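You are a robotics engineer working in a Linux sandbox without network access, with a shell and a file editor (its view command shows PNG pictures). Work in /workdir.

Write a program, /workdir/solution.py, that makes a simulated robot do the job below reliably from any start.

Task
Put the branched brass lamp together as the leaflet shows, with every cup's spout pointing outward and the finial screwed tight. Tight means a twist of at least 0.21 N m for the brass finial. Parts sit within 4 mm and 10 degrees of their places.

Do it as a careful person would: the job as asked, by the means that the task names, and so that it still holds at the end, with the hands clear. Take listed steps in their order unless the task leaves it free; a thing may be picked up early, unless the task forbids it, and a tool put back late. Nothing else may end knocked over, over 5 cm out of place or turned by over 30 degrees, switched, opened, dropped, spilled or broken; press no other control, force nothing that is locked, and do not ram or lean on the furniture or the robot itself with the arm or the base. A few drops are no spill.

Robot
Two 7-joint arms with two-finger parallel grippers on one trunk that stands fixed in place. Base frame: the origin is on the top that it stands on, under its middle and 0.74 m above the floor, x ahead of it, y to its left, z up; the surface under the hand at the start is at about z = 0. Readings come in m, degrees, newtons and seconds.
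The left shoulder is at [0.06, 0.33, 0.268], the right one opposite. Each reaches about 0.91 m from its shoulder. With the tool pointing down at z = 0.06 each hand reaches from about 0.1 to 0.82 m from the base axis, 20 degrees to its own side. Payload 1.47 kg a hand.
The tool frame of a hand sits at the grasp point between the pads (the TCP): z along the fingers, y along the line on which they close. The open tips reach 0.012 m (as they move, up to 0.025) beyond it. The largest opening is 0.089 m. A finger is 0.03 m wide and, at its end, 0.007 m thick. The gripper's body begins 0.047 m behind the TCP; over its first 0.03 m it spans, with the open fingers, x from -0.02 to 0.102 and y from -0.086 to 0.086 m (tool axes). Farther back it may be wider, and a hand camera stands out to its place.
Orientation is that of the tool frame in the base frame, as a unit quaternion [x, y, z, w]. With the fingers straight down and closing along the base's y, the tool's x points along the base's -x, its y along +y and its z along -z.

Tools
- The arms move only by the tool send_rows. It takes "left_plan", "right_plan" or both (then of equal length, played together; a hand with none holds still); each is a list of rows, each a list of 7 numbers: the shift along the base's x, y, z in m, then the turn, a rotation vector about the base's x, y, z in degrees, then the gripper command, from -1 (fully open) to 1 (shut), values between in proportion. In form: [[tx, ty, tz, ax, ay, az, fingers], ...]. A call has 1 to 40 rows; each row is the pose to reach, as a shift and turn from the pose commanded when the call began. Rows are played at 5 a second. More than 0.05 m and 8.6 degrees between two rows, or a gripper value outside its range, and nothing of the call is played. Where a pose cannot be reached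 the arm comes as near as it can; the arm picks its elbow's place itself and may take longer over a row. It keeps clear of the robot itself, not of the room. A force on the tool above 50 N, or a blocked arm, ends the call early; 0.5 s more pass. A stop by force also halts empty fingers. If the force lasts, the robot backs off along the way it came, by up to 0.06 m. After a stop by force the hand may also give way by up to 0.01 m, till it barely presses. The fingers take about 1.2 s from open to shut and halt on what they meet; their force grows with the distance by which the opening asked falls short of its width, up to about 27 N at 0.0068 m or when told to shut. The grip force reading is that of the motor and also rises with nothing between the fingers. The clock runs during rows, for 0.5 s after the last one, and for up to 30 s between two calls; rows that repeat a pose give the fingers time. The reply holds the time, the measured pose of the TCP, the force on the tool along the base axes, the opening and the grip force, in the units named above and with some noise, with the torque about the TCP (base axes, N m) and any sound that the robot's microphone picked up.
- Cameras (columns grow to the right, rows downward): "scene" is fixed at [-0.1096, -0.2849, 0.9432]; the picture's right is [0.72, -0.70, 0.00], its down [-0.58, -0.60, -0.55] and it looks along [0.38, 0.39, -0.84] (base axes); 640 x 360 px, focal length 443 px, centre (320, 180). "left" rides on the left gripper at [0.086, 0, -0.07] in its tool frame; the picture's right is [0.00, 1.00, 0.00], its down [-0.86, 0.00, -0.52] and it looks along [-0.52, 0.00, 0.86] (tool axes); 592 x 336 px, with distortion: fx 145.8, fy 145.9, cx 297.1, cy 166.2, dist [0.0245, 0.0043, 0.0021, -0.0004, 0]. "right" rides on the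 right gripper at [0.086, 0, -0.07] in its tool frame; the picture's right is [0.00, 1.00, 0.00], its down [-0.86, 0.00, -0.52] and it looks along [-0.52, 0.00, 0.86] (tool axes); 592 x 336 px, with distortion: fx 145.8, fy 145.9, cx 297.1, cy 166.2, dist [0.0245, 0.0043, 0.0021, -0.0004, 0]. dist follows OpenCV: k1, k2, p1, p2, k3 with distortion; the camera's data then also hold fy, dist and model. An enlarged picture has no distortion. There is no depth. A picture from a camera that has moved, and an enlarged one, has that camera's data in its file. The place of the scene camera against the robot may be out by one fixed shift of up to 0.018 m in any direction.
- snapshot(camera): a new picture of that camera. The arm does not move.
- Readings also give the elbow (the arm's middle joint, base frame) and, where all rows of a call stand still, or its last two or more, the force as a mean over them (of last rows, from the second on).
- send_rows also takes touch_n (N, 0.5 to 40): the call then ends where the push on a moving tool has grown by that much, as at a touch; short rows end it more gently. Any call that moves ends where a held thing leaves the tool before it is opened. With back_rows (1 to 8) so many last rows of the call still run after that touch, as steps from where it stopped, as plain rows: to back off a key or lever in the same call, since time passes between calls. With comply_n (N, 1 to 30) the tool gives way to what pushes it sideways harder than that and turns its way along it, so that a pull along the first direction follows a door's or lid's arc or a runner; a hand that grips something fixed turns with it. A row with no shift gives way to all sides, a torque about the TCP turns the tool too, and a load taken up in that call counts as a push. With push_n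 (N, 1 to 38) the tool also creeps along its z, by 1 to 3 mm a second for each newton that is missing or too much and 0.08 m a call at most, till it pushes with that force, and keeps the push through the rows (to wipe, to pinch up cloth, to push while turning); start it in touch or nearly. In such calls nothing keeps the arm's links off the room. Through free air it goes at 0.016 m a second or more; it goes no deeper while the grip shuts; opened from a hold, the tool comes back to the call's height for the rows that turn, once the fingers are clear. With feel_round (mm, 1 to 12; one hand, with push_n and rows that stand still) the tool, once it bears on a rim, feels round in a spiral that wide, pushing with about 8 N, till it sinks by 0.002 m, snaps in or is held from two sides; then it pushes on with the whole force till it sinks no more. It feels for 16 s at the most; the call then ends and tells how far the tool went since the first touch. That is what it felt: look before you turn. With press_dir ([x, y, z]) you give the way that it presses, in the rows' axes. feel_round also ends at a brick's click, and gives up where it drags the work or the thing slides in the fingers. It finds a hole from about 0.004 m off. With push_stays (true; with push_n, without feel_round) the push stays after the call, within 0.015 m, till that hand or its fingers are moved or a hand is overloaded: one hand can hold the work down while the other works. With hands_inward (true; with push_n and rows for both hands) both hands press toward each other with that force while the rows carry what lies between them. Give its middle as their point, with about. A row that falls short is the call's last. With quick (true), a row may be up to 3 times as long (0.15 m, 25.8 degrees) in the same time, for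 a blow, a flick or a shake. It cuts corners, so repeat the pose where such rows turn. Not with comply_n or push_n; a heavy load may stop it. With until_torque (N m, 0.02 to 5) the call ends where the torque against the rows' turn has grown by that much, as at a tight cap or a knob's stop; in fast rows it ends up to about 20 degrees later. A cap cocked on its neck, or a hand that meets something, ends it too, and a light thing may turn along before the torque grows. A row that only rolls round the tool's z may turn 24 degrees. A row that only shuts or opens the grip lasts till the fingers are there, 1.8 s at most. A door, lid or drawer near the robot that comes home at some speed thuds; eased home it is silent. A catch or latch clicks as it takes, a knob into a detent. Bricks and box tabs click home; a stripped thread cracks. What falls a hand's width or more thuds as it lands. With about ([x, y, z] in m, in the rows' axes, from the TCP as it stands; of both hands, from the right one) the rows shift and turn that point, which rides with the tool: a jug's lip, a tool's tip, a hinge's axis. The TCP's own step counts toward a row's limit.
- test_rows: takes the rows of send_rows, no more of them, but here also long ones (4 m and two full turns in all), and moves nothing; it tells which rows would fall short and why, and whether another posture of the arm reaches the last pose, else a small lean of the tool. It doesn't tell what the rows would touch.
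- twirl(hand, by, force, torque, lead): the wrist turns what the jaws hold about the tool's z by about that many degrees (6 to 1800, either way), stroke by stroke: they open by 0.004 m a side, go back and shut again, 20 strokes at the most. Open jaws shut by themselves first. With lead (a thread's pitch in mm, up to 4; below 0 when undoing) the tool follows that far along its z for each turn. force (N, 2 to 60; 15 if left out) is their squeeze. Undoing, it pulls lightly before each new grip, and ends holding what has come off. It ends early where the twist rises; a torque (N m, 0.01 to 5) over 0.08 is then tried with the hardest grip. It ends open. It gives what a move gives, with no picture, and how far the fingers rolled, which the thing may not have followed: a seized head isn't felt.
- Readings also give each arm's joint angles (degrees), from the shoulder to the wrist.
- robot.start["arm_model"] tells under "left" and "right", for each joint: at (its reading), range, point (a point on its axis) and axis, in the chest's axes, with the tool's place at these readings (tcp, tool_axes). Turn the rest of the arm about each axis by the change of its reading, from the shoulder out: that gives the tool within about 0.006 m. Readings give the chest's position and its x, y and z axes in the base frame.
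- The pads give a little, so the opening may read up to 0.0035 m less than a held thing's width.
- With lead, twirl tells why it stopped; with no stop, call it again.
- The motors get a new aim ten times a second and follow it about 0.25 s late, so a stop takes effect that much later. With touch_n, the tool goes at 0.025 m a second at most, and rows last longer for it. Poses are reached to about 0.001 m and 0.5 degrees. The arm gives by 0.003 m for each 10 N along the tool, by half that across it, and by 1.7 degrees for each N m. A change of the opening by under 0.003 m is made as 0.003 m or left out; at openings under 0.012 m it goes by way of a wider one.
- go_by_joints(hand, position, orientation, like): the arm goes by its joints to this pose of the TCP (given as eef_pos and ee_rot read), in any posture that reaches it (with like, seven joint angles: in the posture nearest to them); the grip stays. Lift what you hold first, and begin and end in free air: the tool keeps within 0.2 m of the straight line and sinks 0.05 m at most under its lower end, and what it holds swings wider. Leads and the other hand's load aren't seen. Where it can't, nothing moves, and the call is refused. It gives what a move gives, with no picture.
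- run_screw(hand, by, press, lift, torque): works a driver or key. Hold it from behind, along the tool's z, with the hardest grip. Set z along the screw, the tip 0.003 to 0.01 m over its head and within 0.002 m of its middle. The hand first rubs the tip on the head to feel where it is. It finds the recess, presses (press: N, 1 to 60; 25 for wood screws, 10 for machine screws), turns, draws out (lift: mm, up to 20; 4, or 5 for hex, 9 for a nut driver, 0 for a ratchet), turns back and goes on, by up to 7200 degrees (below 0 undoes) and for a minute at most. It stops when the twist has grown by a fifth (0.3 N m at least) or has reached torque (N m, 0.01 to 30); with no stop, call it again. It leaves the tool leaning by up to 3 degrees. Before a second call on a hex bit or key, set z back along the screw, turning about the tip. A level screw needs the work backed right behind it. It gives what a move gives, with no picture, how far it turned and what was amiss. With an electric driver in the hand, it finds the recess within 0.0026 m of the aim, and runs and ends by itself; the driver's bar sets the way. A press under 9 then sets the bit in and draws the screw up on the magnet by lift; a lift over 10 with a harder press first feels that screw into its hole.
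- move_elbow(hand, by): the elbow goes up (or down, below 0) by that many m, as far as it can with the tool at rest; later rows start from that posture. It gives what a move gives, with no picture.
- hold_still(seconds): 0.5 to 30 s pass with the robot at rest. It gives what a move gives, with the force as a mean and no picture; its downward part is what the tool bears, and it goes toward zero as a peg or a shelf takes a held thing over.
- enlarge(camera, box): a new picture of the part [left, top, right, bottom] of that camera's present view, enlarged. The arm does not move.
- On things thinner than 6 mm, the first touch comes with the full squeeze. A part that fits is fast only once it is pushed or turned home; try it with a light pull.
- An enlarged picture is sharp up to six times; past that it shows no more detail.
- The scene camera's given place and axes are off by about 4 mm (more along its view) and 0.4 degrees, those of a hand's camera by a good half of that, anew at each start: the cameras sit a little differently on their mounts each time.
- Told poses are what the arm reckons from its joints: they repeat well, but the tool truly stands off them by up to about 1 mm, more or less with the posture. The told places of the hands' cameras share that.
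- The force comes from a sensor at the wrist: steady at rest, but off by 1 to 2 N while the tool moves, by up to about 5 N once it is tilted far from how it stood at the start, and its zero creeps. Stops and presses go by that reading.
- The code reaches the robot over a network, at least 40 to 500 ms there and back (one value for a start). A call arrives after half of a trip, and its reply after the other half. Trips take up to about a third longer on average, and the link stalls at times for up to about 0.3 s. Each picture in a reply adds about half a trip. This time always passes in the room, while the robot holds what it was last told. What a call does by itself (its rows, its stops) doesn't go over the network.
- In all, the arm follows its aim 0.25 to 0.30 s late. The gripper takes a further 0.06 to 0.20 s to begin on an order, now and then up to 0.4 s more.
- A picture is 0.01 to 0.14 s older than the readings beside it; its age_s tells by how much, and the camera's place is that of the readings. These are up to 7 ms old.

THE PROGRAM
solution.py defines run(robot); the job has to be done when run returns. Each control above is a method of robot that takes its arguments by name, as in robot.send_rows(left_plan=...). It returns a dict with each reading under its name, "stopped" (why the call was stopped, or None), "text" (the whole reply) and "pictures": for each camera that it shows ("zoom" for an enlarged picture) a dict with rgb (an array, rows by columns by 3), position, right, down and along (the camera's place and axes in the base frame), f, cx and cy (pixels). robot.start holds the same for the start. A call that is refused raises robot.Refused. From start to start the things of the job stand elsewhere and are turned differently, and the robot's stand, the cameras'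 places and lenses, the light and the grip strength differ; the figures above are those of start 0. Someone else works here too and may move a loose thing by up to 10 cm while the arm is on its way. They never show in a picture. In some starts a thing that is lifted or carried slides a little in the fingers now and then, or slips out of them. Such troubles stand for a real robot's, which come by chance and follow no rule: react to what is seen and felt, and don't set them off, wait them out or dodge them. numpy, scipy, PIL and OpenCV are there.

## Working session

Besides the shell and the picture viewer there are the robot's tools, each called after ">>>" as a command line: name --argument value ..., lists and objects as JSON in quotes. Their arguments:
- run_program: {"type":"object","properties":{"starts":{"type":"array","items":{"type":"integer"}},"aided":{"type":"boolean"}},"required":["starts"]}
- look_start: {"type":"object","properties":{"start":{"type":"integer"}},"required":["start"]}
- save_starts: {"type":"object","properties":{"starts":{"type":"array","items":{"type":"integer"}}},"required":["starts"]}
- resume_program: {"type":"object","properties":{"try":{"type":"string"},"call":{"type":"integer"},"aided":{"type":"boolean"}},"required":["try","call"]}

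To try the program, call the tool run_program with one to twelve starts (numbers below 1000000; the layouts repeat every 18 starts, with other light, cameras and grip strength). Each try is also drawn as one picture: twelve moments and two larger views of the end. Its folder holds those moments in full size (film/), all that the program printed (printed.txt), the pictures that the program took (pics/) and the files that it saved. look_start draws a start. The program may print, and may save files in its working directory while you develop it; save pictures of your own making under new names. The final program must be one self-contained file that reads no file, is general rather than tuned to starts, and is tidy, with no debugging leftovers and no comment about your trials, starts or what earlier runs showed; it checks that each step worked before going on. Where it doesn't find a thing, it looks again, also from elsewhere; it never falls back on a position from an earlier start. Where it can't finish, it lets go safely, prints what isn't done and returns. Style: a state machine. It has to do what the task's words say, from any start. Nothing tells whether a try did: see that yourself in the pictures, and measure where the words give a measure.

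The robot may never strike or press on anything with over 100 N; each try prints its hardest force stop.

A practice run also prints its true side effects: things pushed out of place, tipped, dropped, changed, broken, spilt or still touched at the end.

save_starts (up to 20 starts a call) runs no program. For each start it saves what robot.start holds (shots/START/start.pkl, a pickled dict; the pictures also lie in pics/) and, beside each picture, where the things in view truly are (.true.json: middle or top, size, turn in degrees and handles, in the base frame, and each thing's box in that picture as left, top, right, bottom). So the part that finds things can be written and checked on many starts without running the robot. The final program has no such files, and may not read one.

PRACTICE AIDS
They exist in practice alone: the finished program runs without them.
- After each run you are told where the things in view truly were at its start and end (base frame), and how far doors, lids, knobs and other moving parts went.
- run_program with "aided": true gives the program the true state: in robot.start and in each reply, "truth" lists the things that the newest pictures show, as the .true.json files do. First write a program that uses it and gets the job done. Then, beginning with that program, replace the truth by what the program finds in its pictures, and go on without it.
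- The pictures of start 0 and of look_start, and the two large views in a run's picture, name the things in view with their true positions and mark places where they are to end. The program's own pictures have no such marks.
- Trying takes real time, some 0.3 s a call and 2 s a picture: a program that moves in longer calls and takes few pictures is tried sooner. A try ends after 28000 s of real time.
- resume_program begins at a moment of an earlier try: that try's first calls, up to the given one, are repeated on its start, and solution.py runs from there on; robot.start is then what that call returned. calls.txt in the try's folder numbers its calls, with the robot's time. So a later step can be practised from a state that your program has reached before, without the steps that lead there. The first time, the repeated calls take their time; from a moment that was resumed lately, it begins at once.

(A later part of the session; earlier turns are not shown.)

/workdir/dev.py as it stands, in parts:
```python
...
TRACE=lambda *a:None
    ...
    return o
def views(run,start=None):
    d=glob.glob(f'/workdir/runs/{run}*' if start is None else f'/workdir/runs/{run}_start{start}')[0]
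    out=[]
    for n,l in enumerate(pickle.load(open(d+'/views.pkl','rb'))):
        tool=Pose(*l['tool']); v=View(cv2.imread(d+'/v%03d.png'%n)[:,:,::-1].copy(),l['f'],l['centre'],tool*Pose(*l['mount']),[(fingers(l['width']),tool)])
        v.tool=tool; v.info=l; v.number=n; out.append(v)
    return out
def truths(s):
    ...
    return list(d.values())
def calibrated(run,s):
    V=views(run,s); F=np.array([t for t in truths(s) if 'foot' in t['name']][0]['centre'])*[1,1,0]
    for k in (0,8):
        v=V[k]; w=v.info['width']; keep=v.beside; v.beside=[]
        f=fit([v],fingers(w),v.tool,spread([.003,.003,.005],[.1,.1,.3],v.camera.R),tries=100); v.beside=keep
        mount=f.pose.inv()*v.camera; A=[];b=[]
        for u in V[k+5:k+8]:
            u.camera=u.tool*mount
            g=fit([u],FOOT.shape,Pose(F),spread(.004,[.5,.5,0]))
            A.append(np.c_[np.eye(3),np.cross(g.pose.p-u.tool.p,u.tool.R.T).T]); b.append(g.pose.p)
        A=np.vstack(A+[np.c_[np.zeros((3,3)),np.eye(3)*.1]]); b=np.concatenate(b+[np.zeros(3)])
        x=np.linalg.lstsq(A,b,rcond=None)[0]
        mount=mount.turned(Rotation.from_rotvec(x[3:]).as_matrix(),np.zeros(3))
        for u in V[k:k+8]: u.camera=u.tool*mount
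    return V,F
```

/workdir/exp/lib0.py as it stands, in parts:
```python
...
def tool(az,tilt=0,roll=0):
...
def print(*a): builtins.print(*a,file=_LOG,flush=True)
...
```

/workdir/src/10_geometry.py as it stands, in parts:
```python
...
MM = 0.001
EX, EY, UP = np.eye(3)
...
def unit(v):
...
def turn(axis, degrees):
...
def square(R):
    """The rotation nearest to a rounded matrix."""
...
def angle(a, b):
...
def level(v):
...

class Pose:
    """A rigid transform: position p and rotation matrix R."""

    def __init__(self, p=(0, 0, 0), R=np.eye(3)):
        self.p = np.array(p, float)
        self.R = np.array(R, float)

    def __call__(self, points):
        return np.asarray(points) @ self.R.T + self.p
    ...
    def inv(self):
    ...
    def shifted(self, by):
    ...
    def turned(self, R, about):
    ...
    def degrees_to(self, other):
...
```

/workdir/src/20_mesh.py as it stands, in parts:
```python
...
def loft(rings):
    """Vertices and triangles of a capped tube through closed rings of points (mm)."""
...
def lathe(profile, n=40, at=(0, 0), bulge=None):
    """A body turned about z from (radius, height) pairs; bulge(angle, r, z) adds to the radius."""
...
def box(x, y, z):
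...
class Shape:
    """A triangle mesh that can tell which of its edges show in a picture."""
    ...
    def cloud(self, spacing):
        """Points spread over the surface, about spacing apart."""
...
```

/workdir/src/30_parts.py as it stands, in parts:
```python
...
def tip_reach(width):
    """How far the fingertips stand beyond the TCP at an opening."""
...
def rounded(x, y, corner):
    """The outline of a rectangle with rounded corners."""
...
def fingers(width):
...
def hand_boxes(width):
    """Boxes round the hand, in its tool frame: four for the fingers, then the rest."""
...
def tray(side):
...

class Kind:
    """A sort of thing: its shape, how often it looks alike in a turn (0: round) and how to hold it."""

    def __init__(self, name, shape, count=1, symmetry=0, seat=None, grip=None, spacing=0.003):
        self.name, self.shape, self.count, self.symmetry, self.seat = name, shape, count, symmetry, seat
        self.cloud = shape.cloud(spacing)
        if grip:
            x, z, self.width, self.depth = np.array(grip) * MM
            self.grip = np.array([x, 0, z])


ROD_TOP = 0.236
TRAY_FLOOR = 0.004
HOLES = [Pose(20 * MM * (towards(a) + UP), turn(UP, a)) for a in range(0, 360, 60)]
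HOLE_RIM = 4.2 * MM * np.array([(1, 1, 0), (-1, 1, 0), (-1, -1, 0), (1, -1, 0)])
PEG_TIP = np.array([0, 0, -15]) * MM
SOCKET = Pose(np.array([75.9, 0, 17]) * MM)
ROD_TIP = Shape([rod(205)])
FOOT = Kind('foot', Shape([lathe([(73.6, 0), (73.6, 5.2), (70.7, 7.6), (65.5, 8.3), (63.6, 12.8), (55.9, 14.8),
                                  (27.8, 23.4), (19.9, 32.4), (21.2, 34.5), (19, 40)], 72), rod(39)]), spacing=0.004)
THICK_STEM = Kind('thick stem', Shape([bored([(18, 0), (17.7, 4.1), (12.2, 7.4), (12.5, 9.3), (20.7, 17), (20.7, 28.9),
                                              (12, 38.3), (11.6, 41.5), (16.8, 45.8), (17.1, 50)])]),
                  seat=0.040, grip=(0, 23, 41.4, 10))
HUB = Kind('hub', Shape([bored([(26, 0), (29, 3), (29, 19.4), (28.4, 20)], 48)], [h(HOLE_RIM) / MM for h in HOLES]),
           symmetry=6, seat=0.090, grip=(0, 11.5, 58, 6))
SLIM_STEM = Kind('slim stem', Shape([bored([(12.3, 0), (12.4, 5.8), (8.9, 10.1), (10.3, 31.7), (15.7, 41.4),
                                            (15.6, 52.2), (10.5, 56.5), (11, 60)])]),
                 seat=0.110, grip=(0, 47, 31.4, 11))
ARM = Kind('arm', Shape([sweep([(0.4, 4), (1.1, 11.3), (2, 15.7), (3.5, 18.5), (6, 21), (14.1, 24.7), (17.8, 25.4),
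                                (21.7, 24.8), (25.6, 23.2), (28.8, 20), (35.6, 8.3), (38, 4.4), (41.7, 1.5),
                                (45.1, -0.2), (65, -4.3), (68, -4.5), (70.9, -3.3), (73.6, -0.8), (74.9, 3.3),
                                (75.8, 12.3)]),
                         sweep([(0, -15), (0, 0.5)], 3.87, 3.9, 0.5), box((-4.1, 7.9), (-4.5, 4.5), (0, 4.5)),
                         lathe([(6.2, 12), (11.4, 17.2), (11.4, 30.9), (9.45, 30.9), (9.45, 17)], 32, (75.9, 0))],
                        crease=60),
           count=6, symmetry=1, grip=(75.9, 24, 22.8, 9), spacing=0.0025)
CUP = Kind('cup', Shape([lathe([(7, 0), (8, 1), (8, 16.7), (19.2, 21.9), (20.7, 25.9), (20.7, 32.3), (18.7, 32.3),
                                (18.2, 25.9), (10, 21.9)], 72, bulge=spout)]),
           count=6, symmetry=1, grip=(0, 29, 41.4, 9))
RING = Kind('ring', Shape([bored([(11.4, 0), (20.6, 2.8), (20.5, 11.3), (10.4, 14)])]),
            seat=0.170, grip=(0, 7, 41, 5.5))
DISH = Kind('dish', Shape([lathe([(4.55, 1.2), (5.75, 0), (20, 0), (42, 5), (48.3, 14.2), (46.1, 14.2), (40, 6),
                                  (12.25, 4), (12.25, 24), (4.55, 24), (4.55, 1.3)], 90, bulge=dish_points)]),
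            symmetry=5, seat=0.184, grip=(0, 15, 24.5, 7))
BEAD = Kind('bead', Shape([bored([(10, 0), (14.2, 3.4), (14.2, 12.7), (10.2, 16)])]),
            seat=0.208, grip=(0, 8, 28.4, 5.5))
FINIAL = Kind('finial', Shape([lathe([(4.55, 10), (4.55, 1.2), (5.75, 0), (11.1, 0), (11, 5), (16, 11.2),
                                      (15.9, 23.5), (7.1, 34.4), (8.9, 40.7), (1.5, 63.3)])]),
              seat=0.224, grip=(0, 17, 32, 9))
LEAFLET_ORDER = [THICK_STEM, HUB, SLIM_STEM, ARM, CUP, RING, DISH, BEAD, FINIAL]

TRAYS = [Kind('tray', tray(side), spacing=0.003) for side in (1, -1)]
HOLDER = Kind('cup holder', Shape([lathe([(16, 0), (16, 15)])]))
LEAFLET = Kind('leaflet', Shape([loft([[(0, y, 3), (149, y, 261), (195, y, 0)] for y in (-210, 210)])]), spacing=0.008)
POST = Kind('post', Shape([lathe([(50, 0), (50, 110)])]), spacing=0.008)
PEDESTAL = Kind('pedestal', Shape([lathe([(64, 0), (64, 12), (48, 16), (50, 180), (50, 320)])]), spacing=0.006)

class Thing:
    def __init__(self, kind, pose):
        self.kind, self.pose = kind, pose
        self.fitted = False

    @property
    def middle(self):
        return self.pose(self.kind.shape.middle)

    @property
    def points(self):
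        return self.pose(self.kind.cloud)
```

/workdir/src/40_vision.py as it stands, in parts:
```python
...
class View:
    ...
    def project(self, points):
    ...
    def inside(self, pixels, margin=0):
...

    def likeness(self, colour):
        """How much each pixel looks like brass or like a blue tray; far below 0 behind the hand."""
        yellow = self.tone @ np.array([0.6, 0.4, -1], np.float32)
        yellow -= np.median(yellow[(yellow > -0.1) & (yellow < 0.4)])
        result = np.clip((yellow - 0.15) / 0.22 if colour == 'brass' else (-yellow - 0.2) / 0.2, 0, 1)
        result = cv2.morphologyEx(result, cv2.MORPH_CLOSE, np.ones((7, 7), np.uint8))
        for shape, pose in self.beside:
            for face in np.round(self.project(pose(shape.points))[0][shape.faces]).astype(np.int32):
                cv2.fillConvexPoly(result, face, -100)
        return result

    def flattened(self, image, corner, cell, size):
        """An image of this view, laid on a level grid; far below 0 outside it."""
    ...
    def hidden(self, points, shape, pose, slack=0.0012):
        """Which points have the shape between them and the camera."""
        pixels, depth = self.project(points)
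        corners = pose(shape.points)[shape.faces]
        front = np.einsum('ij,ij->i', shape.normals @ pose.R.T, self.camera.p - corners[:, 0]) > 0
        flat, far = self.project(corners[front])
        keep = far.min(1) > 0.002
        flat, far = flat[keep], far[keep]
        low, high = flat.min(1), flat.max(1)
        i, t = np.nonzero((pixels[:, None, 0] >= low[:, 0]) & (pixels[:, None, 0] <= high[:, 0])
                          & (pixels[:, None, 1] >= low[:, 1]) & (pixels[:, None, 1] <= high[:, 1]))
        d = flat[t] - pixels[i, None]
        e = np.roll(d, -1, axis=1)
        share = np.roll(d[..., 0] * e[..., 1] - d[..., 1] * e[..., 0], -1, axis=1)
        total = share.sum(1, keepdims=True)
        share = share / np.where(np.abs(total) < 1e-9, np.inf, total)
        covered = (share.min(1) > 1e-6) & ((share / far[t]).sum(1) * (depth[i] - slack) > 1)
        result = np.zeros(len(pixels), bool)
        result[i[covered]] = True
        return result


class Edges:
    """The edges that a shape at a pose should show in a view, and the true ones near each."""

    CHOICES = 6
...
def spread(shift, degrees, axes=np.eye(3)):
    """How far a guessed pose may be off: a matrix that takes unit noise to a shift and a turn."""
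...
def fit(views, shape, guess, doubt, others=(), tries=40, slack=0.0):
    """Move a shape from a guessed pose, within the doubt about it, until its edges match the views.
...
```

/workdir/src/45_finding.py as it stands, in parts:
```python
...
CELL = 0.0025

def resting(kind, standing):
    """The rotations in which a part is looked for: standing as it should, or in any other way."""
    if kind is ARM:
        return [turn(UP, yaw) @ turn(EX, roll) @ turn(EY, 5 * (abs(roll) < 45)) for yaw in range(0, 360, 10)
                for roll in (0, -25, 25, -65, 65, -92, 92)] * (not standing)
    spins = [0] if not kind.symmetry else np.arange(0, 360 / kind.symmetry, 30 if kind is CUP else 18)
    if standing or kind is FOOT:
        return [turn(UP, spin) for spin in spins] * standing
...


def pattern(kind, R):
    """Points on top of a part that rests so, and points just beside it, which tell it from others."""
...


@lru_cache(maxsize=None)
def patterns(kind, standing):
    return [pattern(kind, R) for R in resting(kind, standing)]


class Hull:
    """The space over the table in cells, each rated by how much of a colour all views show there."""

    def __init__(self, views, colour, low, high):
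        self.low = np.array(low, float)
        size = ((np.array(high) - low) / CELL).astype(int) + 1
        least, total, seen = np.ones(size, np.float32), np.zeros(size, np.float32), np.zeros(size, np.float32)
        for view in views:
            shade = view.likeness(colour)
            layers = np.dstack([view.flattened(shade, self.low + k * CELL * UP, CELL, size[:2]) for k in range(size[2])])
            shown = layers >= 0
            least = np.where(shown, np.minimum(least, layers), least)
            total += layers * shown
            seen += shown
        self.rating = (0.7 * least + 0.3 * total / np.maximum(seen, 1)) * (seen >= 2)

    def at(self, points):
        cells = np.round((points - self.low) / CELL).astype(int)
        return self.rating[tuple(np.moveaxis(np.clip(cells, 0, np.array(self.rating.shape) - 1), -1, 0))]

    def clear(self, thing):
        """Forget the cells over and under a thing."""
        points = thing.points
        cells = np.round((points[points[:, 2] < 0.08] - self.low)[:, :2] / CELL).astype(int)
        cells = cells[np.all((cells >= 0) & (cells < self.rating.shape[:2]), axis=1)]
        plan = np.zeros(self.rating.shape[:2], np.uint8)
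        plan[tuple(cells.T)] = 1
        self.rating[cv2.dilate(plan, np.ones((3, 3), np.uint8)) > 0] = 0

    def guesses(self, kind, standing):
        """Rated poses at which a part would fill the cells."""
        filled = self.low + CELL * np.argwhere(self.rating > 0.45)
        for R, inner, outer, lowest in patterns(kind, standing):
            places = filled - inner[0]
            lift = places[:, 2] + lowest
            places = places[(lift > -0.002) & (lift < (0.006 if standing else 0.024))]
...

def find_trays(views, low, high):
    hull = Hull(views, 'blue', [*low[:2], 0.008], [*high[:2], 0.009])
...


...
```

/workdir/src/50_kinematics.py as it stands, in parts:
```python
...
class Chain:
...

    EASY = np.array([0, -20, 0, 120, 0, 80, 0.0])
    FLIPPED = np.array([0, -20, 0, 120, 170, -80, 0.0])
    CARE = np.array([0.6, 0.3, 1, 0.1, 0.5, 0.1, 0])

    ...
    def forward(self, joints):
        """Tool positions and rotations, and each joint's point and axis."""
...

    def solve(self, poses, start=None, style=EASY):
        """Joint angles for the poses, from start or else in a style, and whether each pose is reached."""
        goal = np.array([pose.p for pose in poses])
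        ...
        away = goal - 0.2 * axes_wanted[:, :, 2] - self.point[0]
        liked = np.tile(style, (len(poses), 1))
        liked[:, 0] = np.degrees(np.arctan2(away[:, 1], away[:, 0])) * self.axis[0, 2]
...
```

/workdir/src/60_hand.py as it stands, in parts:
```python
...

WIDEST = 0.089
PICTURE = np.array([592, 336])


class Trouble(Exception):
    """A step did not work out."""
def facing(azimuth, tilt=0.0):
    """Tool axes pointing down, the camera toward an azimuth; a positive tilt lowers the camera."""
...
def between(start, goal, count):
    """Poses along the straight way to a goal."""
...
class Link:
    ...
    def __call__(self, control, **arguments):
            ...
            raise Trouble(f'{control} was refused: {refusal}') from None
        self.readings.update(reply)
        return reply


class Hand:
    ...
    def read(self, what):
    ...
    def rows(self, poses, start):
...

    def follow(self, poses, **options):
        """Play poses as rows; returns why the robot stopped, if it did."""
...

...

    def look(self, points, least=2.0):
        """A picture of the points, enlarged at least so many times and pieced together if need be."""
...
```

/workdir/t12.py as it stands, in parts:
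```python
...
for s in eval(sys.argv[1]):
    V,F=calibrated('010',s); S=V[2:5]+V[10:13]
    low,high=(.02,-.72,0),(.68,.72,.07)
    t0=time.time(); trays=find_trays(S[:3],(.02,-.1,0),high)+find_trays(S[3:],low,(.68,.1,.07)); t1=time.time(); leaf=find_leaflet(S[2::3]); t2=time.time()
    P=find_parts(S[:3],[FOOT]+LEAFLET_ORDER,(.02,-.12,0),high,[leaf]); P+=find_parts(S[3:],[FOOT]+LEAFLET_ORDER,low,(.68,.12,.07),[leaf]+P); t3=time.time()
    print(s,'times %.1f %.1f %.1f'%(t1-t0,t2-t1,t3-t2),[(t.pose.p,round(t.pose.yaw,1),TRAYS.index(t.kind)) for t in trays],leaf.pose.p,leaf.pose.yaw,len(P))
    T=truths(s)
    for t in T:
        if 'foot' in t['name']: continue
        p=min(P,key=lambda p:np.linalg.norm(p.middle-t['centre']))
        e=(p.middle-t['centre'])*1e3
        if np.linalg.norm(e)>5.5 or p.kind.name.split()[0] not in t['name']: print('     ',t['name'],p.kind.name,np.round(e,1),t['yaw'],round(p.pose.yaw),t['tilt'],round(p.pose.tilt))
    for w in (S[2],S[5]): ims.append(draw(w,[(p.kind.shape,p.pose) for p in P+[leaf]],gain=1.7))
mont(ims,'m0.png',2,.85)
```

```bash
cd /workdir; python3 - <<'E'
import re
p='src/45_finding.py'; s=open(p).read()
a=s.index('def resting('); b=s.index('def pattern(')
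s=s[:a]+'''def resting(kind, fallen):
    """The rotations in which a part is looked for: as it is laid out, or as it may lie after a fall."""
    if kind is ARM:
        rolls = (-135, 135, 180) if fallen else (0, -25, 25, -65, 65, -92, 92)
        return [turn(UP, yaw) @ turn(EX, roll) @ turn(EY, 5 * (abs(roll) < 45))
                for yaw in range(0, 360, 10) for roll in rolls]
    spins = [0] if not kind.symmetry else np.arange(0, 360 / kind.symmetry, 30 if kind is CUP else 18)
    if not fallen or kind is FOOT:
        return [turn(UP, spin) for spin in spins]
    upside_down = [turn(UP, spin) @ turn(EX, 180) for spin in spins if kind not in (RING, BEAD, FINIAL)]
    lean = {CUP: 60, FINIAL: 100}.get(kind, 90)
    lying = [turn(UP, yaw) @ turn(EY, lean) @ turn(UP, spin) for yaw in range(0, 360, 20)
             for spin in (spins[1::2] if kind is CUP else [0]) if kind is not DISH]
    return upside_down + lying


'''+s[b:]
a=s.index('@lru_cache'); b=s.index('def find_trays(')
s=s[:a]+'''@lru_cache(maxsize=None)
def patterns(kind, fallen):
    return [pattern(kind, R) for R in resting(kind, fallen)]


class Hull:
    """The space over the table in cells, each rated by how much of a colour all views show there."""

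    def __init__(self, views, colour, low, high, known=()):
        self.low = np.array(low, float)
        size = ((np.array(high) - low) / CELL).astype(int) + 1
        least, total, seen = np.ones(size, np.float32), np.zeros(size, np.float32), np.zeros(size, np.float32)
        for view in views:
            shade = view.likeness(colour, [thing.body for thing in known])
            layers = np.dstack([view.flattened(shade, self.low + k * CELL * UP, CELL, size[:2])
                                for k in range(size[2])])
            shown = layers >= 0
            least = np.where(shown, np.minimum(least, layers), least)
            total += layers * shown
            seen += shown
        self.rating = (0.7 * least + 0.3 * total / np.maximum(seen, 1)) * (seen >= 2)

    def at(self, points):
        cells = np.round((points - self.low) / CELL).astype(int)
        return self.rating[tuple(np.moveaxis(np.clip(cells, 0, np.array(self.rating.shape) - 1), -1, 0))]

    def clear(self, thing):
        """Forget the cells over and under a thing."""
        points = thing.points
        cells = np.round((points[points[:, 2] < 0.08] - self.low)[:, :2] / CELL).astype(int)
        cells = cells[np.all((cells >= 0) & (cells < self.rating.shape[:2]), axis=1)]
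        plan = np.zeros(self.rating.shape[:2], np.uint8)
        plan[tuple(cells.T)] = 1
        self.rating[cv2.dilate(plan, np.ones((3, 3), np.uint8)) > 0] = 0

    def guesses(self, kind, fallen):
        """Rated poses at which a part would fill the cells."""
        filled = self.low + CELL * np.argwhere(self.rating > 0.45)
        for R, inner, outer, lowest in patterns(kind, fallen):
            places = filled - inner[0]
            lift = places[:, 2] + lowest
            places = places[(lift > -0.002) & (lift < (0.028 if fallen or kind is ARM else 0.006))]
            for few in (inner[1:4], inner[4:12]):
                places = places[self.at(places[:, None] + few).mean(1) > 0.5]
            scores = self.at(places[:, None] + inner).mean(1) - 0.7 * self.at(places[:, None] + outer).mean(1)
            while len(scores) and scores.max() > 0.5:
                best = places[scores.argmax()]
                yield scores.max(), Thing(kind, Pose(best, R))
                scores = np.where(np.linalg.norm(level(places - best), axis=1) < 0.02, 0, scores)


def showing(views, thing, most=3):
    """The views that show a thing best."""
    good = [view for view in views if view.inside(view.project(thing.middle)[0], 25)]
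    return sorted(good, key=lambda view: np.linalg.norm(view.camera.p - thing.middle))[:most]


def confirm(views, hull, thing, known, fallen):
    """Fit a guessed part to the views; returns how well it then matches them, from 0 to 1."""
    kind = thing.kind
    doubt = spread(0.002, [0.5, 0.5, 8 * bool(kind.symmetry)])
    if fallen or kind is ARM:
        doubt = spread([0.002, 0.002, 0.004], [8, 8, 5])
    others = [other.body for other in known] + [(HOLDER.shape, thing.pose)] * (kind is CUP and not fallen)
    result = fit(showing(views, thing), kind.shape, thing.pose, doubt, others, tries=16, slack=0.001)
    thing.pose = result.pose
    _, inner, outer, lowest = pattern(kind, thing.pose.R)
    if thing.pose.p[2] + lowest < -0.005:
        return 0.0
    filled, spilt = hull.at(thing.pose.p + inner).mean(), hull.at(thing.pose.p + outer).mean()
    return float(result.found * min(1, filled + 0.25) - 0.2 * spilt)


def pick_out(views, hull, wanted, known, fallen, least):
    """The wanted parts in a hull that match the views at least so well."""
    found = []
    guesses = sorted((g for kind in dict.fromkeys(wanted) for g in hull.guesses(kind, fallen)), key=lambda g: -g[0])
    while guesses:
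        top, first = guesses[0]
        near = [g for g in guesses if np.linalg.norm(level(g[1].middle - first.middle)) < 0.012]
        guesses = [g for g in guesses if g not in near]
        trials = []
        for score, thing in near:
            if score > top - 0.25 and [t.kind for _, t in trials].count(thing.kind) < {CUP: 9, ARM: 6}.get(thing.kind, 4):
                trials.append((confirm(views, hull, thing, known + found, fallen), thing))
        merit, thing = max(trials, key=lambda trial: trial[0])
        TRACE(top, [(round(m, 2), t.kind.name) for m, t in trials], thing)
        if merit > least:
            found.append(thing)
            hull.clear(thing)
            guesses = [g for g in guesses if g[1].kind in lacking(wanted, found)
                       and hull.at(g[1].points[::7]).mean() > 0.3]
    return found


def lacking(kinds, things):
    """What is left of a list of kinds when each thing takes its own away."""
    left = list(kinds)
    for thing in things:
        if thing.kind in left:
            left.remove(thing.kind)
    return left


def find_parts(zones, wanted, known):
    """Brass parts of the wanted kinds besides the known things; a zone is views and the box that they show."""
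    found = []
    for kinds, fallen, least in [(set(wanted) - {ARM}, False, 0.8), ({ARM}, False, 0.8), (wanted, False, 0.68),
                                 (wanted, True, 0.72)]:
        for views, low, high in zones:
            left = [kind for kind in lacking(wanted, found) if kind in kinds]
            if left:
                hull = Hull(views, 'brass', low, high, known + found)
                found += pick_out(views, hull, left, known + found, fallen, least)
    return found


'''+s[b:]
open(p,'w').write(s)

p='src/40_vision.py'; s=open(p).read()
s=s.replace('''    def likeness(self, colour):
        """How much each pixel looks like brass or like a blue tray; far below 0 behind the hand."""''','''    def likeness(self, colour, known):
        """How much each pixel looks like brass or like a blue tray; far below 0 on the hand and on known shapes."""''')
s=s.replace('''        for shape, pose in self.beside:
            for face in np.round(self.project(pose(shape.points))[0][shape.faces]).astype(np.int32):
                cv2.fillConvexPoly(result, face, -100)
        return result
''','''        covered = np.zeros(result.shape, np.uint8)
        for shape, pose in [*self.beside, *known]:
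            corners = pose(shape.points)[shape.faces]
            pixels, depth = self.project(corners[self.faces_front(shape, pose)])
            for face in np.round(pixels[depth.min(1) > 0.02]).astype(np.int32):
                cv2.fillConvexPoly(covered, face, 1)
        return np.where(cv2.dilate(covered, np.ones((5, 5), np.uint8)), np.float32(-100), result)

    def faces_front(self, shape, pose):
        eye = pose.inv()(self.camera.p)
        return np.einsum('ij,ij->i', shape.normals, eye - shape.points[shape.faces[:, 0]]) > 0
''')
s=s.replace('''        corners = pose(shape.points)[shape.faces]
        front = np.einsum('ij,ij->i', shape.normals @ pose.R.T, self.camera.p - corners[:, 0]) > 0
        flat, far = self.project(corners[front])
        keep = far.min(1) > 0.002
''','''        result = np.zeros(len(pixels), bool)
        flat, far = self.project(pose(shape.points))
        if far.min() > depth.max() or np.any(flat.min(0) > pixels.max(0)) or np.any(flat.max(0) < pixels.min(0)):
            return result
        faces = shape.faces[self.faces_front(shape, pose)]
        flat, far = flat[faces], far[faces]
        keep = far.min(1) > 0.002
''')
s=s.replace('''        result = np.zeros(len(pixels), bool)
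        result[i[covered]] = True''','''        result[i[covered]] = True''')
open(p,'w').write(s)

p='src/30_parts.py'; s=open(p).read()
s=s.replace('''    @property
    def points(self):''','''    @property
    def body(self):
        return self.kind.shape, self.pose

    @property
    def points(self):''')
s=s.replace('''LEAFLET_ORDER = [THICK_STEM, HUB, SLIM_STEM, ARM, CUP, RING, DISH, BEAD, FINIAL]''','''LEAFLET_ORDER = [THICK_STEM, HUB, SLIM_STEM, *6 * [ARM], *6 * [CUP], RING, DISH, BEAD, FINIAL]''')
s=s.replace("count=6, symmetry=1","symmetry=1").replace("count=1, symmetry=0","symmetry=0").replace("self.name, self.shape, self.count, self.symmetry, self.seat = name, shape, count, symmetry, seat","self.name, self.shape, self.symmetry, self.seat = name, shape, symmetry, seat")
open(p,'w').write(s)
s=open('dev.py').read()
s=s.replace("def calibrated(run,s):","def calibrated(run,s,rot=False):").replace("        mount=mount.turned(","        if rot: mount=mount.turned(")
open('dev.py','w').write(s)
s=open('t12.py').read()
s=s.replace("P=find_parts(S[:3],[FOOT]+LEAFLET_ORDER,(.02,-.12,0),high,[leaf]); P+=find_parts(S[3:],[FOOT]+LEAFLET_ORDER,low,(.68,.12,.07),[leaf]+P);","P=find_parts([(S[:3],(.02,-.12,0),high),(S[3:],low,(.68,.12,.07))],[FOOT]+LEAFLET_ORDER,[leaf]);")
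s=s.replace("calibrated('010',s)","calibrated('010',s,int(os.environ.get('ROT',0)))")
s=s.replace("    for t in T:\n","    E=[]\n    for t in T:\n").replace("        if np.linalg.norm(e)>5.5","        E.append(np.abs(e))\n        if np.linalg.norm(e)>7.5").replace("    for w in (S[2]","    print('   median error',np.median(E,0))\n    for w in (S[2]")
open('t12.py','w').write(s)
E
(OMP_NUM_THREADS=1 python3 t12.py 2,5,8,11,12,17 > /tmp/a.txt &  OMP_NUM_THREADS=1 ROT=1 python3 t12.py 2,5,8,11,12,17 > /tmp/b.txt; wait); sed 's/\[(array.*)\]//' /tmp/a.txt /tmp/b.txt
```

```text
2 times 0.6 1.1 11.3  [0.52  0.035 0.   ] 0.0 20
   median error [0.6586 0.2864 0.8408]
5 times 0.6 1.1 11.6  [0.516 0.075 0.   ] 0.0 20
   median error [1.2592 1.6965 1.323 ]
8 times 0.7 1.1 9.7  [0.516 0.065 0.   ] 2.0 20
   median error [2.3735 0.7422 0.8557]
11 times 0.7 1.1 9.1  [0.52  0.045 0.   ] -2.0 20
   median error [0.834  0.8205 0.7699]
12 times 0.7 1.2 9.3  [0.524 0.1   0.   ] 0.0 20
      brass oil dish dish [ 0.3  8.4 -0.6] -90.0 36 0 0
   median error [1.0937 2.092  0.6701]
17 times 0.7 1.1 10.4  [0.468 0.02  0.   ] 0.0 19
      lamp arm cup [122.3  -3.3   0.6] -2.0 -3 7 0
   median error [0.3153 0.7672 0.7127]
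2 times 0.6 1.1 10.8  [0.52  0.035 0.   ] 0.0 20
   median error [0.5003 0.6989 0.4269]
5 times 0.6 1.1 11.8  [0.516 0.07  0.   ] 0.0 20
   median error [0.5289 0.5083 0.7272]
8 times 0.6 1.0 9.5  [0.516 0.065 0.   ] 2.0 20
   median error [1.7659 0.3226 0.7189]
11 times 0.7 1.1 8.9  [0.52  0.045 0.   ] -2.0 20
   median error [0.6799 0.8279 0.8873]
12 times 0.7 1.2 10.0  [0.524 0.1   0.   ] 0.0 20
   median error [0.581  1.6436 0.5219]
17 times 0.6 1.0 9.9  [0.468 0.02  0.   ] 0.0 19
      lamp arm cup [123.2  -3.5   0.7] -2.0 -3 7 0
   median error [0.3561 0.9214 1.1408]
```

```bash
cd /workdir; cat runs/00[4-9]*/printed.txt runs/00[4-9]*/log.txt 2>/dev/null | grep -io "stop[^\n]\{0,200\}" | cut -c1-220 | sort | uniq -c | sort -rn | head -12; grep -h -i "touch\|force" runs/00[4-9]*/printed.txt runs/00[4-9]*/log.txt 2>/dev/null | cut -c1-250 | head -12; head -5 runs/010_start2/calls.txt | cut -c1-200; cat runs/010_start2/log.txt | cut -c1-200 | head -12
```

```text
     12 stopped: stopped i
      7 stopped i
      1 stopped': 
left_ft_force: [0.0, 0.1, -0.2]
left_grip_force: 22.1
right_ft_force: [-0.1, 0.1, 0.0]
right_grip_force: 0.0
stopped: stopped in row 13 (left hand): the force on the tool changed by as much as was asked; the commanded pose now lies on the row's line, as far along as the tool got
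touch 0.089 t 88.9 [0.1697, 0.12, 0.0122] F [-0.5, -0.1, 0.3] M [0.01, -0.07, 0.0] w 0.0888 0.1 stopped in row 13 (left hand): the force on the tool changed by as much as was asked; the commanded pose now lies on the row's line, as far along as the t
stopped: stopped in row 11 (left hand): the force on the tool changed by as much as was asked; the commanded pose now lies on the row's line, as far along as the tool got
touch 0.075 t 95.7 [0.1702, 0.1196, 0.0171] F [0.0, -0.3, 0.9] M [0.02, 0.0, 0.0] w 0.0749 0.0 stopped in row 11 (left hand): the force on the tool changed by as much as was asked; the commanded pose now lies on the row's line, as far along as the to
stopped: stopped in row 9 (left hand): the force on the tool changed by as much as was asked; the commanded pose now lies on the row's line, as far along as the tool got
touch 0.06 t 102.3 [0.1701, 0.1193, 0.021] F [0.0, -0.1, 0.4] M [-0.01, -0.03, 0.0] w 0.06 0.0 stopped in row 9 (left hand): the force on the tool changed by as much as was asked; the commanded pose now lies on the row's line, as far along as the too
stopped: stopped in row 8 (left hand): the force on the tool changed by as much as was asked; the commanded pose now lies on the row's line, as far along as the tool got
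touch 0.045 t 108.7 [0.1696, 0.12, 0.0234] F [0.1, -0.1, 1.1] M [0.06, 0.01, 0.0] w 0.0448 0.3 stopped in row 8 (left hand): the force on the tool changed by as much as was asked; the commanded pose now lies on the row's line, as far along as the too
1 1.2 s send_rows
2 2.5 s send_rows
3 3.5 s send_rows
4 4.5 s send_rows
5 11.0 s go_by_joints
  11.0 left [0.36, 0.55, 0.4] [ True] [-36. -19.   0. 108.   0.  91. 129.] [-37.1 -18.6   0.8 107.5   0.1  91.2 128.6] None
  17.1 right [0.36, -0.55, 0.4] [ True] [-37. -19.   0. 108.   0.  91. 129.] [-34.6 -18.8  -1.3 107.6  -0.3  91.2 129.2] None
  21.3 left [0.41400000000000003, 0.52, 0.38] [ True] [-28. -14.  -0. 107.  -0.  87. -28.] [-27.4 -14.   -0.6 106.7  -0.3  87.3 -27.8] None
  23.8 left [0.274, 0.32, 0.38] [ True] [  3. -49.   0. 131.   0.  99.   3.] [  2.6 -49.5   0.3 130.8  -0.1  98.7   3. ] None
  27.3 left [0.41400000000000003, 0.1, 0.38] [ True] [ 33. -10.   0. 103.   0.  87.  33.] [ 33.1 -10.2  -0.1 102.9  -0.1  87.4  33.2] None
  30.1 left [0.31 0.14 0.36] [ True] [ 37. -31.   0. 124.   0.  87.  37.] [ 35.7 -31.2   1.2 124.    0.5  87.4  36.8] None
  33.5 left [0.31 0.14 0.36] [ True] [ 37. -31.  -0. 124.  -0.  87. -78.] [ 37.5 -31.5  -0.2 124.2   0.   87.2 -77.7] None
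  39.1 left [0.31 0.14 0.36] [ True] [ 37. -31.   0. 124.   0.  87. 152.] [ 36.3 -31.3   0.7 124.1   0.3  87.4 152. ] None
  43.1 left [0.36, 0.6, 0.4] [ True] [-42. -13.   0. 102.   0.  91.  -2.] [-38.6 -12.7  -2.9 102.1  -0.5  90.9  -1.5] None
  47.3 right [0.41400000000000003, -0.52, 0.38] [ True] [-28. -14.  -0. 107.  -0.  87. -28.] [-26.8 -14.1  -1.1 106.7  -0.5  87.3 -27.9] None
  49.8 right [0.274, -0.32, 0.38] [ True] [  3. -49.   0. 131.   0.  99.   3.] [  2.5 -49.5   0.3 130.8   0.   98.8   2.7] None
  52.8 right [0.41400000000000003, -0.1, 0.38] [ True] [ 33. -10.   0. 103.   0.  87.  33.] [ 32.3  -9.8   0.7 102.5   0.   87.6  33. ] None
```

```bash
cd /workdir; python3 - <<'E'
p='src/30_parts.py'; s=open(p).read()
a=s.index('class Kind:'); b=s.index('ROD_TOP = ')
s=s[:a]+'''class Kind:
    """A sort of thing.

    symmetry: how often it looks alike in a turn (0: round); seat: its height on the rod;
    grip: x and z of the point to grip, the width there and how far the fingertips go past it;
    lean: how many degrees the hand may lean while it fits the part.
    """

    def __init__(self, name, shape, symmetry=0, seat=None, grip=None, lean=55, spacing=0.003):
        self.name, self.shape, self.symmetry, self.seat, self.lean = name, shape, symmetry, seat, lean
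        self.cloud = shape.cloud(spacing)
        if grip:
            x, z, self.width, self.depth = np.array(grip) * MM
            self.grip = np.array([x, 0, z])


'''+s[b:]
s=s.replace("grip=(75.9, 24, 22.8, 9), spacing","grip=(75.9, 24, 22.8, 9), lean=25, spacing")
s=s.replace("grip=(0, 29, 41.4, 9))","grip=(0, 29, 41.4, 9), lean=25)")
s=s.replace("grip=(0, 17, 32, 9))","grip=(0, 17, 32, 9), lean=25)")
s=s.replace("""POST = Kind('post', Shape([lathe([(50, 0), (50, 110)])]), spacing=0.008)
""","""WALL = Kind('wall', Shape([box((195, 200), (-900, 900), (0, 700))]), spacing=0.025)
POST = Kind('post', Shape([lathe([(50, 0), (50, 110)]),
                           loft([[(x + dx, y, z) for x, y in rounded((-25, 25), (-25, 25), 20)]
                                 for dx, z in [(0, 110), (-180, 800)]])]), spacing=0.008)
""")
open(p,'w').write(s)

p='src/60_hand.py'; s=open(p).read()
s=s.replace('''        self.readings.update(reply)
        return reply
''','''        self.readings.update(reply)
        return reply
''')
a=s.index('    def follow('); b=s.index('    def look(')
s=s[:a]+'''    def order(self, control, **arguments):
        """Give an order that moves the hand; returns why the robot stopped, if it did."""
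        stopped = self.link(control, **arguments)['stopped']
        if self.held and self.width < self.held.kind.width - 0.007:
            raise Trouble(f'the {self.held.kind.name} slipped out')
        return stopped

    def follow(self, poses, **options):
        start = self.pose
        for k in range(0, len(poses), 40):
            stopped = self.order('send_rows', **self.rows(poses[k:k + 40], start), **options)
            if stopped:
                return stopped
            start = poses[k:k + 40][-1]
        return None

    def line(self, goal, step):
        start = self.pose
        return between(start, goal, int(max(np.linalg.norm(goal.p - start.p) / step, start.degrees_to(goal) / 8)) + 1)

    def glide(self, goal, step=0.03):
        """Go straight to a pose through free air."""
        stopped = self.follow(self.line(goal, step) + [goal])
        if stopped or np.linalg.norm(self.pose.p - goal.p) > 0.01:
            raise Trouble(f'the {self.name} hand did not get there: {stopped}')

    def feel(self, goal, newtons, step=0.005):
        """Go straight toward a pose until something pushes back; returns how far short of it the hand is."""
        for _ in range(3):
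            before = self.read('ft_force')
            way = unit(goal.p - self.pose.p)
            stopped = self.follow(self.line(goal, step) + [goal], touch_n=newtons)
            short = float((goal.p - self.pose.p) @ way)
            if not stopped or short < 0.0005 or (before - self.read('ft_force')) @ way > 0.4:
                break
        return short

    def swing_to(self, joints):
        """Go to a posture by the joints, in pieces short enough to keep to the expected way."""
        start = self.joints
        count = int(np.abs(joints - start)[:6].max() / 50) + 1
        for piece in np.linspace(start, joints, count + 1)[1:]:
            p, R = self.chain.forward(piece)[:2]
            stopped = self.order('go_by_joints', hand=self.name, position=p[0].tolist(), like=piece.tolist(),
                                 orientation=Rotation.from_matrix(R[0]).as_quat().tolist())
            if stopped:
                raise Trouble(f'the {self.name} arm was stopped: {stopped}')

    def set_jaws(self, opening):
        self.opening = min(opening, WIDEST)
        self.follow([self.pose])

    def release(self):
        """Open the fingers clear of what they hold."""
        kind, self.held = self.held.kind, None
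        self.set_jaws(kind.width + JAW_ROOM)

    def calibrate(self):
        """Find where the camera sits on the hand, from how it sees the fingers."""
        view = self.look(self.pose(corners((-0.018, 0.018), (-0.06, 0.06), (-0.03, 0.015))))
        view.beside = []
        doubt = spread([0.003, 0.003, 0.005], [0.1, 0.1, 0.3], view.camera.R)
        result = fit([view], fingers(self.width), view.tool, doubt, tries=100)
        if result.found > 0.45:
            self.mount = result.pose.inv() * view.camera
        return result.found > 0.45

    def regard(self, view):
        """Measure from a view how the held part lies in the fingers; returns whether it was seen there."""
        kind = self.held.kind
        for slide, degrees in [(0.002, 3), (0.006, 12)]:
            spin = 0.3 * degrees * bool(kind.symmetry)
            doubt = spread([slide, 0.0005, slide], [0.7, degrees, 0.7], view.tool.R)
            part = view.tool * self.grasp
            result = fit([view], kind.shape, part, doubt, pivot=part(kind.grip), tries=40 if slide < 0.005 else 120)
            if result.found > 0.65:
                self.grasp = view.tool.inv() * result.pose
                return True
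        return False

'''+s[b:]
s=s.replace("WIDEST = 0.089\n","WIDEST = 0.089\nJAW_ROOM = 0.011\n")
open(p,'w').write(s)
E
grep -n "pivot" src/40_vision.py
```

```text
172:    pivot = guess(shape.middle)
182:        about = pivot + doubt[:3] @ state[:6]
206:        pose = guess.turned(Rotation.from_rotvec(step[3:]).as_matrix(), pivot).shifted(step[:3])
```

```bash
cd /workdir; python3 - <<'E'
p='src/60_hand.py'; s=open(p).read()
a=s.index('    def feel('); b=s.index('    def swing_to(')
s=s[:a]+'''    def feel(self, goal, newtons, step=0.005):
        """Go straight toward a pose until something keeps pushing back; returns how far short the hand is."""
        way, short = unit(goal.p - self.pose.p), np.linalg.norm(goal.p - self.pose.p)
        for _ in range(5):
            stopped = self.follow(self.line(goal, step) + [goal], touch_n=newtons)
            before, short = short, float((goal.p - self.pose.p) @ way)
            if not stopped or short < 0.0005 or before - short < 0.001:
                break
        return short

'''+s[b:]
a=s.index('    def regard('); b=s.index('    def look(')
s=s[:a]+'''    def regard(self, view):
        """Measure from a view how the held part lies in the fingers."""
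        part, across = view.tool * self.grasp, view.tool.R[:, 1]
        axes = square(np.c_[np.cross(across, part.R[:, 2]), across, part.R[:, 2]])
        for slide, degrees, tries in [(0.002, 3, 40), (0.006, 12, 150)]:
            doubt = spread([slide, 0.0005, slide], [0.7, degrees, degrees], axes)
            result = fit([view], self.held.kind.shape, part, doubt, tries=tries)
            TRACE('regard', self, view, result)
            if result.found > 0.65:
                self.grasp = view.tool.inv() * result.pose
                return
        raise Trouble(f'the {self.held.kind.name} is not seen in the fingers')

    @property
    def load(self):
        """The pose of the held part."""
        return self.pose * self.grasp

    def bringing(self, pose):
        """The tool pose that brings the held part to a pose."""
        return pose * self.grasp.inv()

    def balls(self, joints):
        """The middles of balls that cover the arm from its elbow on, for each posture."""
        points = self.chain.forward(joints)[2]
        forearm = [points[:, 3] + t * (points[:, 4] - points[:, 3]) for t in np.linspace(0, 1, 7)]
        return np.stack(forearm + [points[:, 6]], 1)

'''+s[b:]
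open(p,'w').write(s)
p='src/10_geometry.py'; s=open(p).read()
s=s.replace('''class Pose:''','''def corners(x, y, z):
    return np.array([(u, v, w) for u in x for v in y for w in z])


class Pose:''')
open(p,'w').write(s)
p='src/50_kinematics.py'; s=open(p).read()
s=s.replace("    FLIPPED = np.array([0, -20, 0, 120, 170, -80, 0.0])\n","").replace("start=None, style=EASY)","start=None)").replace("from start or else in a style","from start or else in an easy posture").replace("np.tile(style,","np.tile(self.EASY,")
open(p,'w').write(s)
E
cat > src/65_space.py <<'E'
# ---------------------------------------------------------------- planning

FAR = 0.03
LINK_RADIUS = 0.068


def box_gaps(points, boxes):
    """How far the nearest of the points is from each box, up to FAR; below 0 inside."""
    points = points[np.all((points > boxes[..., 0].min(0) - FAR) & (points < boxes[..., 1].max(0) + FAR), axis=1)]
    beyond = [np.abs(points[:, k] - boxes[:, k].mean(1)[:, None]) - np.diff(boxes[:, k]) / 2 for k in range(3)]
    return np.maximum(np.maximum(beyond[0], beyond[1]), beyond[2]).min(1, initial=FAR)


def way_up(pose):
    """Upward, as far as that lies in the plane of the finger pads."""
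    return unit(UP - pose.R[:, 1] * pose.R[2, 1])


class Space:
    """What stands in the way of a hand and its arm."""

    def __init__(self, hand, things, other):
        points = np.vstack([thing.points for thing in things])
        self.points = points[points[:, 2] > TRAY_FLOOR + 0.002]
        self.tree = cKDTree(self.points)
        self.trays = [thing.pose.inv() for thing in things if thing.kind in TRAYS]
        self.hand = hand
        self.other = cKDTree(other)

    def floor(self, p):
        return TRAY_FLOOR * any(np.all(np.abs(tray(p)[:2]) < (0.145, 0.155)) for tray in self.trays)

    def hand_gaps(self, pose, width, shifts=np.zeros((1, 3))):
        """The room round the fingers and round the rest of the hand, for each shift of a pose."""
        boxes = hand_boxes(width)
        lowest = pose.p[2] + (boxes * pose.R[2, :, None]).min(2).sum(1) - self.floor(pose.p)
        local = (self.points[np.abs(self.points[:, 1] - pose.p[1]) < 0.21] - pose.p) @ pose.R
        for shift in shifts:
            gaps = np.minimum(box_gaps(local - shift @ pose.R, boxes), lowest + shift[2])
            yield gaps[:4].min(), gaps[4:].min()

    def arm_gap(self, joints):
        balls = self.hand.balls(joints).reshape(-1, 3)
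        things = self.tree.query(balls, distance_upper_bound=0.2)[0].min() - LINK_RADIUS
        return min(things, balls[:, 2].min() - LINK_RADIUS, self.other.query(balls)[0].min() - 2.4 * LINK_RADIUS)

    def crowding(self, pose, joints, width, least=0.0012):
        """A price for how tight it is at a pose and on the way up from it; endless where that is blocked."""
        lifts = np.array([0, 0.012, 0.025, 0.045, 0.07, 0.1, 0.14, 0.18])
        shifts = np.outer(np.minimum(lifts, 0.06), way_up(pose)) + np.outer(np.maximum(lifts - 0.06, 0), UP)
        room = np.full(2, FAR)
        for gaps in self.hand_gaps(pose, width, shifts):
            room = np.minimum(room, gaps)
            if room[0] < least or room[1] < least + 0.002:
                return np.inf
        arm = self.arm_gap(joints)
        if arm < 4 * least:
            return np.inf
        return float((np.maximum(1 - np.r_[room, arm] / [0.005, 0.016, 0.04], 0) ** 2) @ [3, 3, 3])

    def passage(self, path):
        """The least room round the arm, the hand and its load along a path of postures."""
        room = self.arm_gap(path)
        for p, R in zip(*self.hand.chain.forward(path)[:2]):
            room = min(room, *next(self.hand_gaps(Pose(p, R), max(self.hand.width, 0.03))))
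            if self.hand.held:
                load = (Pose(p, R) * self.hand.grasp)(self.hand.held.kind.cloud[::5])
                room = min(room, self.tree.query(load, distance_upper_bound=FAR)[0].min())
        return room


class Stance:
    """A pose of a hand, the joint angles for it and a price for how awkward it is."""

    def __init__(self, pose, joints, price, number):
        self.pose, self.joints, self.price, self.number = pose, joints, price, number


def stances(hand, poses, prices=0.0):
    """Stances for those of the poses that point downward and are in reach, the cheapest first."""
    lean = np.array([angle(pose.R[:, 2], -UP) for pose in poses])
    usable = np.flatnonzero(lean < 58)
    if not len(usable):
        return []
    joints, reached = hand.chain.solve([poses[k] for k in usable])
    strain = (((joints - [0, 10, 0, 100, 0, 85, 0]) / [130, 95, 80, 65, 110, 72, 175]) ** 4).sum(1)
    prices = (prices + 0.5 * (lean / 40) ** 2)[usable] + strain
    return [Stance(poses[usable[k]], joints[k], prices[k], usable[k]) for k in np.argsort(prices)
            if reached[k] and joints[k, 5] > 8]


@lru_cache(maxsize=None)
def grips(kind):
    """Ways to grip a part: the tool pose in the part's frame, a price, and the family of grips that differ by spin."""
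    tip = tip_reach(kind.width)
    result = []
    for aside, share, price in [(0, 1, 0), (0.008, 1, 0.3), (-0.008, 1, 0.3),
                                (0, 0.6, 0.7), (0.008, 0.6, 1), (-0.008, 0.6, 1)]:
        for lean in range(-180, 180, 10):
            for spin in range(0, 360, 15):
                R = facing(spin, lean)
                askew = abs(R[1, 1]) * (kind is ARM)
                if askew < 0.6:
                    pose = Pose(kind.grip + R @ [-aside, 0, share * kind.depth - tip], R)
                    result.append((pose, price + 3 * askew, (aside, share, lean)))
    return result


def only_pads_touch(kind, grip):
    gaps = box_gaps(grip.inv()(kind.cloud), hand_boxes(kind.width))
    return gaps[:4].min() > -0.0008 and gaps[4:].min() > 0.004


def plan_placing(space, kind, grasp, places, lean, bound=np.inf, least=0.0012):
    """The best stance in which a part held so is at one of the places, or None."""
    best = None
    if angle(grasp.R[:, 2], -UP) <= lean:
        for stance in stances(space.hand, [place * grasp.inv() for place in places]):
            if stance.price >= bound:
                break
            stance.price += space.crowding(stance.pose, stance.joints, kind.width + JAW_ROOM, least)
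            if stance.price < bound:
                best, bound = stance, stance.price
    return best


def plan_picking(before, after, thing, places, lean, bound=np.inf):
    """The best stance in which to take a thing so that it can be put at one of the places, or None."""
    kind, best, tried = thing.kind, None, {}
    choices = [choice for choice in grips(kind) if angle(choice[0].R[:, 2], -UP) <= lean]
    poses = [thing.pose * grip for grip, _, _ in choices]
    for stance in stances(before.hand, poses, np.array([price for _, price, _ in choices])):
        grip, _, family = choices[stance.number]
        key = family if kind.seat else stance.number
        if stance.price >= bound:
            break
        if (key in tried and tried[key] is None) or not only_pads_touch(kind, grip):
            continue
        stance.price += before.crowding(stance.pose, stance.joints, kind.width + JAW_ROOM)
        if stance.price < bound and key not in tried:
            tried[key] = plan_placing(after, kind, grip.inv(), places, lean, bound - stance.price * (not kind.seat))
        if tried.get(key) and stance.price + tried[key].price < bound:
            stance.price += tried[key].price
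            best, bound = stance, stance.price
    return best


E
cat > src/70_table.py <<'E'
# ---------------------------------------------------------------- what is known of the table

class Table:
    """The things on the table; the foot and the parts that are fitted to it make up the lamp."""

    def __init__(self, shoulders):
        self.things = [Thing(POST, Pose())] + [Thing(PEDESTAL, Pose(level(p))) for p in shoulders]
        self.lamp = []

    def of(self, *kinds):
        return [thing for thing in self.things if thing.kind in kinds]

    def loose(self, *kinds):
        return [thing for thing in self.of(*kinds) if thing not in self.lamp]

    def fitted(self, *kinds):
        return [thing for thing in self.lamp if thing.kind in kinds]

    @property
    def foot(self):
        return self.lamp[0]

    def places(self, kind):
        """The poses in the lamp that are open to a part."""
        if kind.seat:
            return [Pose(self.foot.pose.p + kind.seat * UP, turn(UP, spin)) for spin in range(0, 360, 15)]
        if kind is ARM:
            poses = [self.fitted(HUB)[0].pose * hole for hole in HOLES]
        else:
            poses = [arm.pose * SOCKET for arm in self.fitted(ARM)]
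        return [pose for pose in poses
                if all(np.linalg.norm(thing.pose.p - pose.p) > 0.01 for thing in self.fitted(kind))]

    def measure(self, views, thing, doubt, extra=()):
        """Fit a thing to views in which the other things may hide it."""
        others = [other.body for other in self.things if other is not thing and other.kind is not WALL]
        result = fit(views, thing.kind.shape, thing.pose, doubt, [*others, *extra],
                     slack=0.001 * (len(views) > 1))
        TRACE('measure', thing, views, result)
        return result

    def refit(self, views, thing):
        """Correct the pose of a loose thing from views; returns whether it is still about there."""
        upright = thing.pose.tilt < 3 and thing.kind is not ARM
        doubt = spread([0.003, 0.003, 0.0007], [0.3, 0.3, 3]) if upright else spread([0.003, 0.003, 0.0015], 3)
        result = self.measure(views, thing, doubt)
        if result.found > 0.62:
            thing.pose = result.pose
        return result.found > 0.62

    def move_lamp(self, shift):
        for thing in self.lamp:
            thing.pose = thing.pose.shifted(level(shift))

    def move_hub(self, pose):
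        """Give the hub a new pose; its arms and cups go with it."""
        change = pose * self.fitted(HUB)[0].pose.inv()
        for thing in self.fitted(HUB, ARM, CUP):
            thing.pose = change * thing.pose

    def spots(self, space, thing, R):
        """Poses at which a part, turned so or about the vertical from that, has free floor near where it is now."""
        edges = np.vstack([tray.points for tray in self.of(*TRAYS)])
        low, high = edges.min(0), edges.max(0)
        grid = corners(np.arange(low[0] - 0.08, high[0], 0.01), np.arange(low[1], high[1], 0.01), [0])
        room = cKDTree(level(space.points[space.points[:, 2] < 0.1])).query(grid)[0]
        away = np.linalg.norm(level(grid - self.foot.pose.p), axis=1)
        merit = np.minimum(room, 0.075) - 0.03 * np.linalg.norm(level(grid - thing.middle), axis=1)
        merit[(room < 0.03) | (away < 0.19)] = -1
        points = thing.kind.cloud @ R.T
        centre = level(R @ thing.kind.shape.middle) + points[:, 2].min() * UP
        poses = []
        for _ in range(8):
            spot = grid[merit.argmax()]
            if merit.max() > 0:
                spot = spot + space.floor(spot) * UP
                poses += [Pose(spot - centre, R).turned(turn(UP, spin), spot) for spin in range(0, 360, 30)]
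            merit[np.linalg.norm(level(grid - spot), axis=1) < 0.06] = -1
        return [pose for pose in poses if space.tree.query(pose(thing.kind.cloud[::5]))[0].min() > 0.02]


E
python3 - <<'E'
import sys; sys.path.insert(0,'/workdir')
import os; os.chdir('/workdir')
from dev import *
c=ARM.shape.points
for a in (5,6,7,7.5,8,9):
    q=c@turn(EY,a).T; peg=q[c[:,0]<10][:,2].min(); low=q[c[:,0]>40][:,2].min(); print(a,peg,low)
print([(k.name,len(k.cloud)) for k in [FOOT,ARM,CUP,DISH,HUB,TRAYS[0],LEAFLET,WALL,POST,PEDESTAL]])
E
```

```text
Traceback (most recent call last):
  File "<stdin>", line 6, in <module>
ValueError: zero-size array to reduction operation minimum which has no identity
```

```bash
cd /workdir; python3 - <<'E'
from dev import *
c=ARM.shape.points
for a in (5,5.5,6,6.5,7,7.5,8,9):
    q=c@turn(EY,a).T; peg=q[c[:,0]<.01][:,2].min(); low=q[c[:,0]>.04][:,2].min(); print(a,peg,low)
print([(k.name,len(k.cloud)) for k in [FOOT,ARM,CUP,DISH,HUB,TRAYS[0],LEAFLET,WALL,POST,PEDESTAL]])
print(sorted(round(t['tilt']) for s in range(18) for t in truths(s) if t['name']=='lamp arm'))
E
```

```text
5 -0.015280213195809621 -0.01439803547115045
5.5 -0.01530186603776095 -0.014987848085469907
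6 -0.015322353583369915 -0.015576519317129842
6.5 -0.01534167427243061 -0.016164004336536836
7 -0.01535982663359775 -0.01675025840443211
7.5 -0.015376809284498754 -0.017335236875298626
8 -0.015392620931839006 -0.01791889520076099
9 -0.01542072648863276 -0.019082073728027484
[('foot', 3132), ('arm', 1247), ('cup', 760), ('dish', 2389), ('hub', 1135), ('tray', 21743), ('leaflet', 6435), ('wall', 2117), ('post', 3057), ('pedestal', 3982)]
[0, 0, 0, 0, 0, 0, 0, 0, 0, 0, 0, 0, 1, 2, 2, 3, 5, 6, 7, 7, 7, 7, 7, 7, 7, 7, 7, 7, 7, 7, 7, 7, 7, 7, 7, 7, 7, 7, 7, 7, 7, 7, 7, 7, 7, 7, 7, 7, 7, 7, 7, 7, 7, 7, 7, 7, 9, 9, 10, 10, 11, 11, 11, 11, 11, 11, 11, 11, 11, 11, 15, 19, 19, 19, 61, 63, 68, 71, 71, 71, 90, 90, 90, 90, 90, 90, 90, 94]
```

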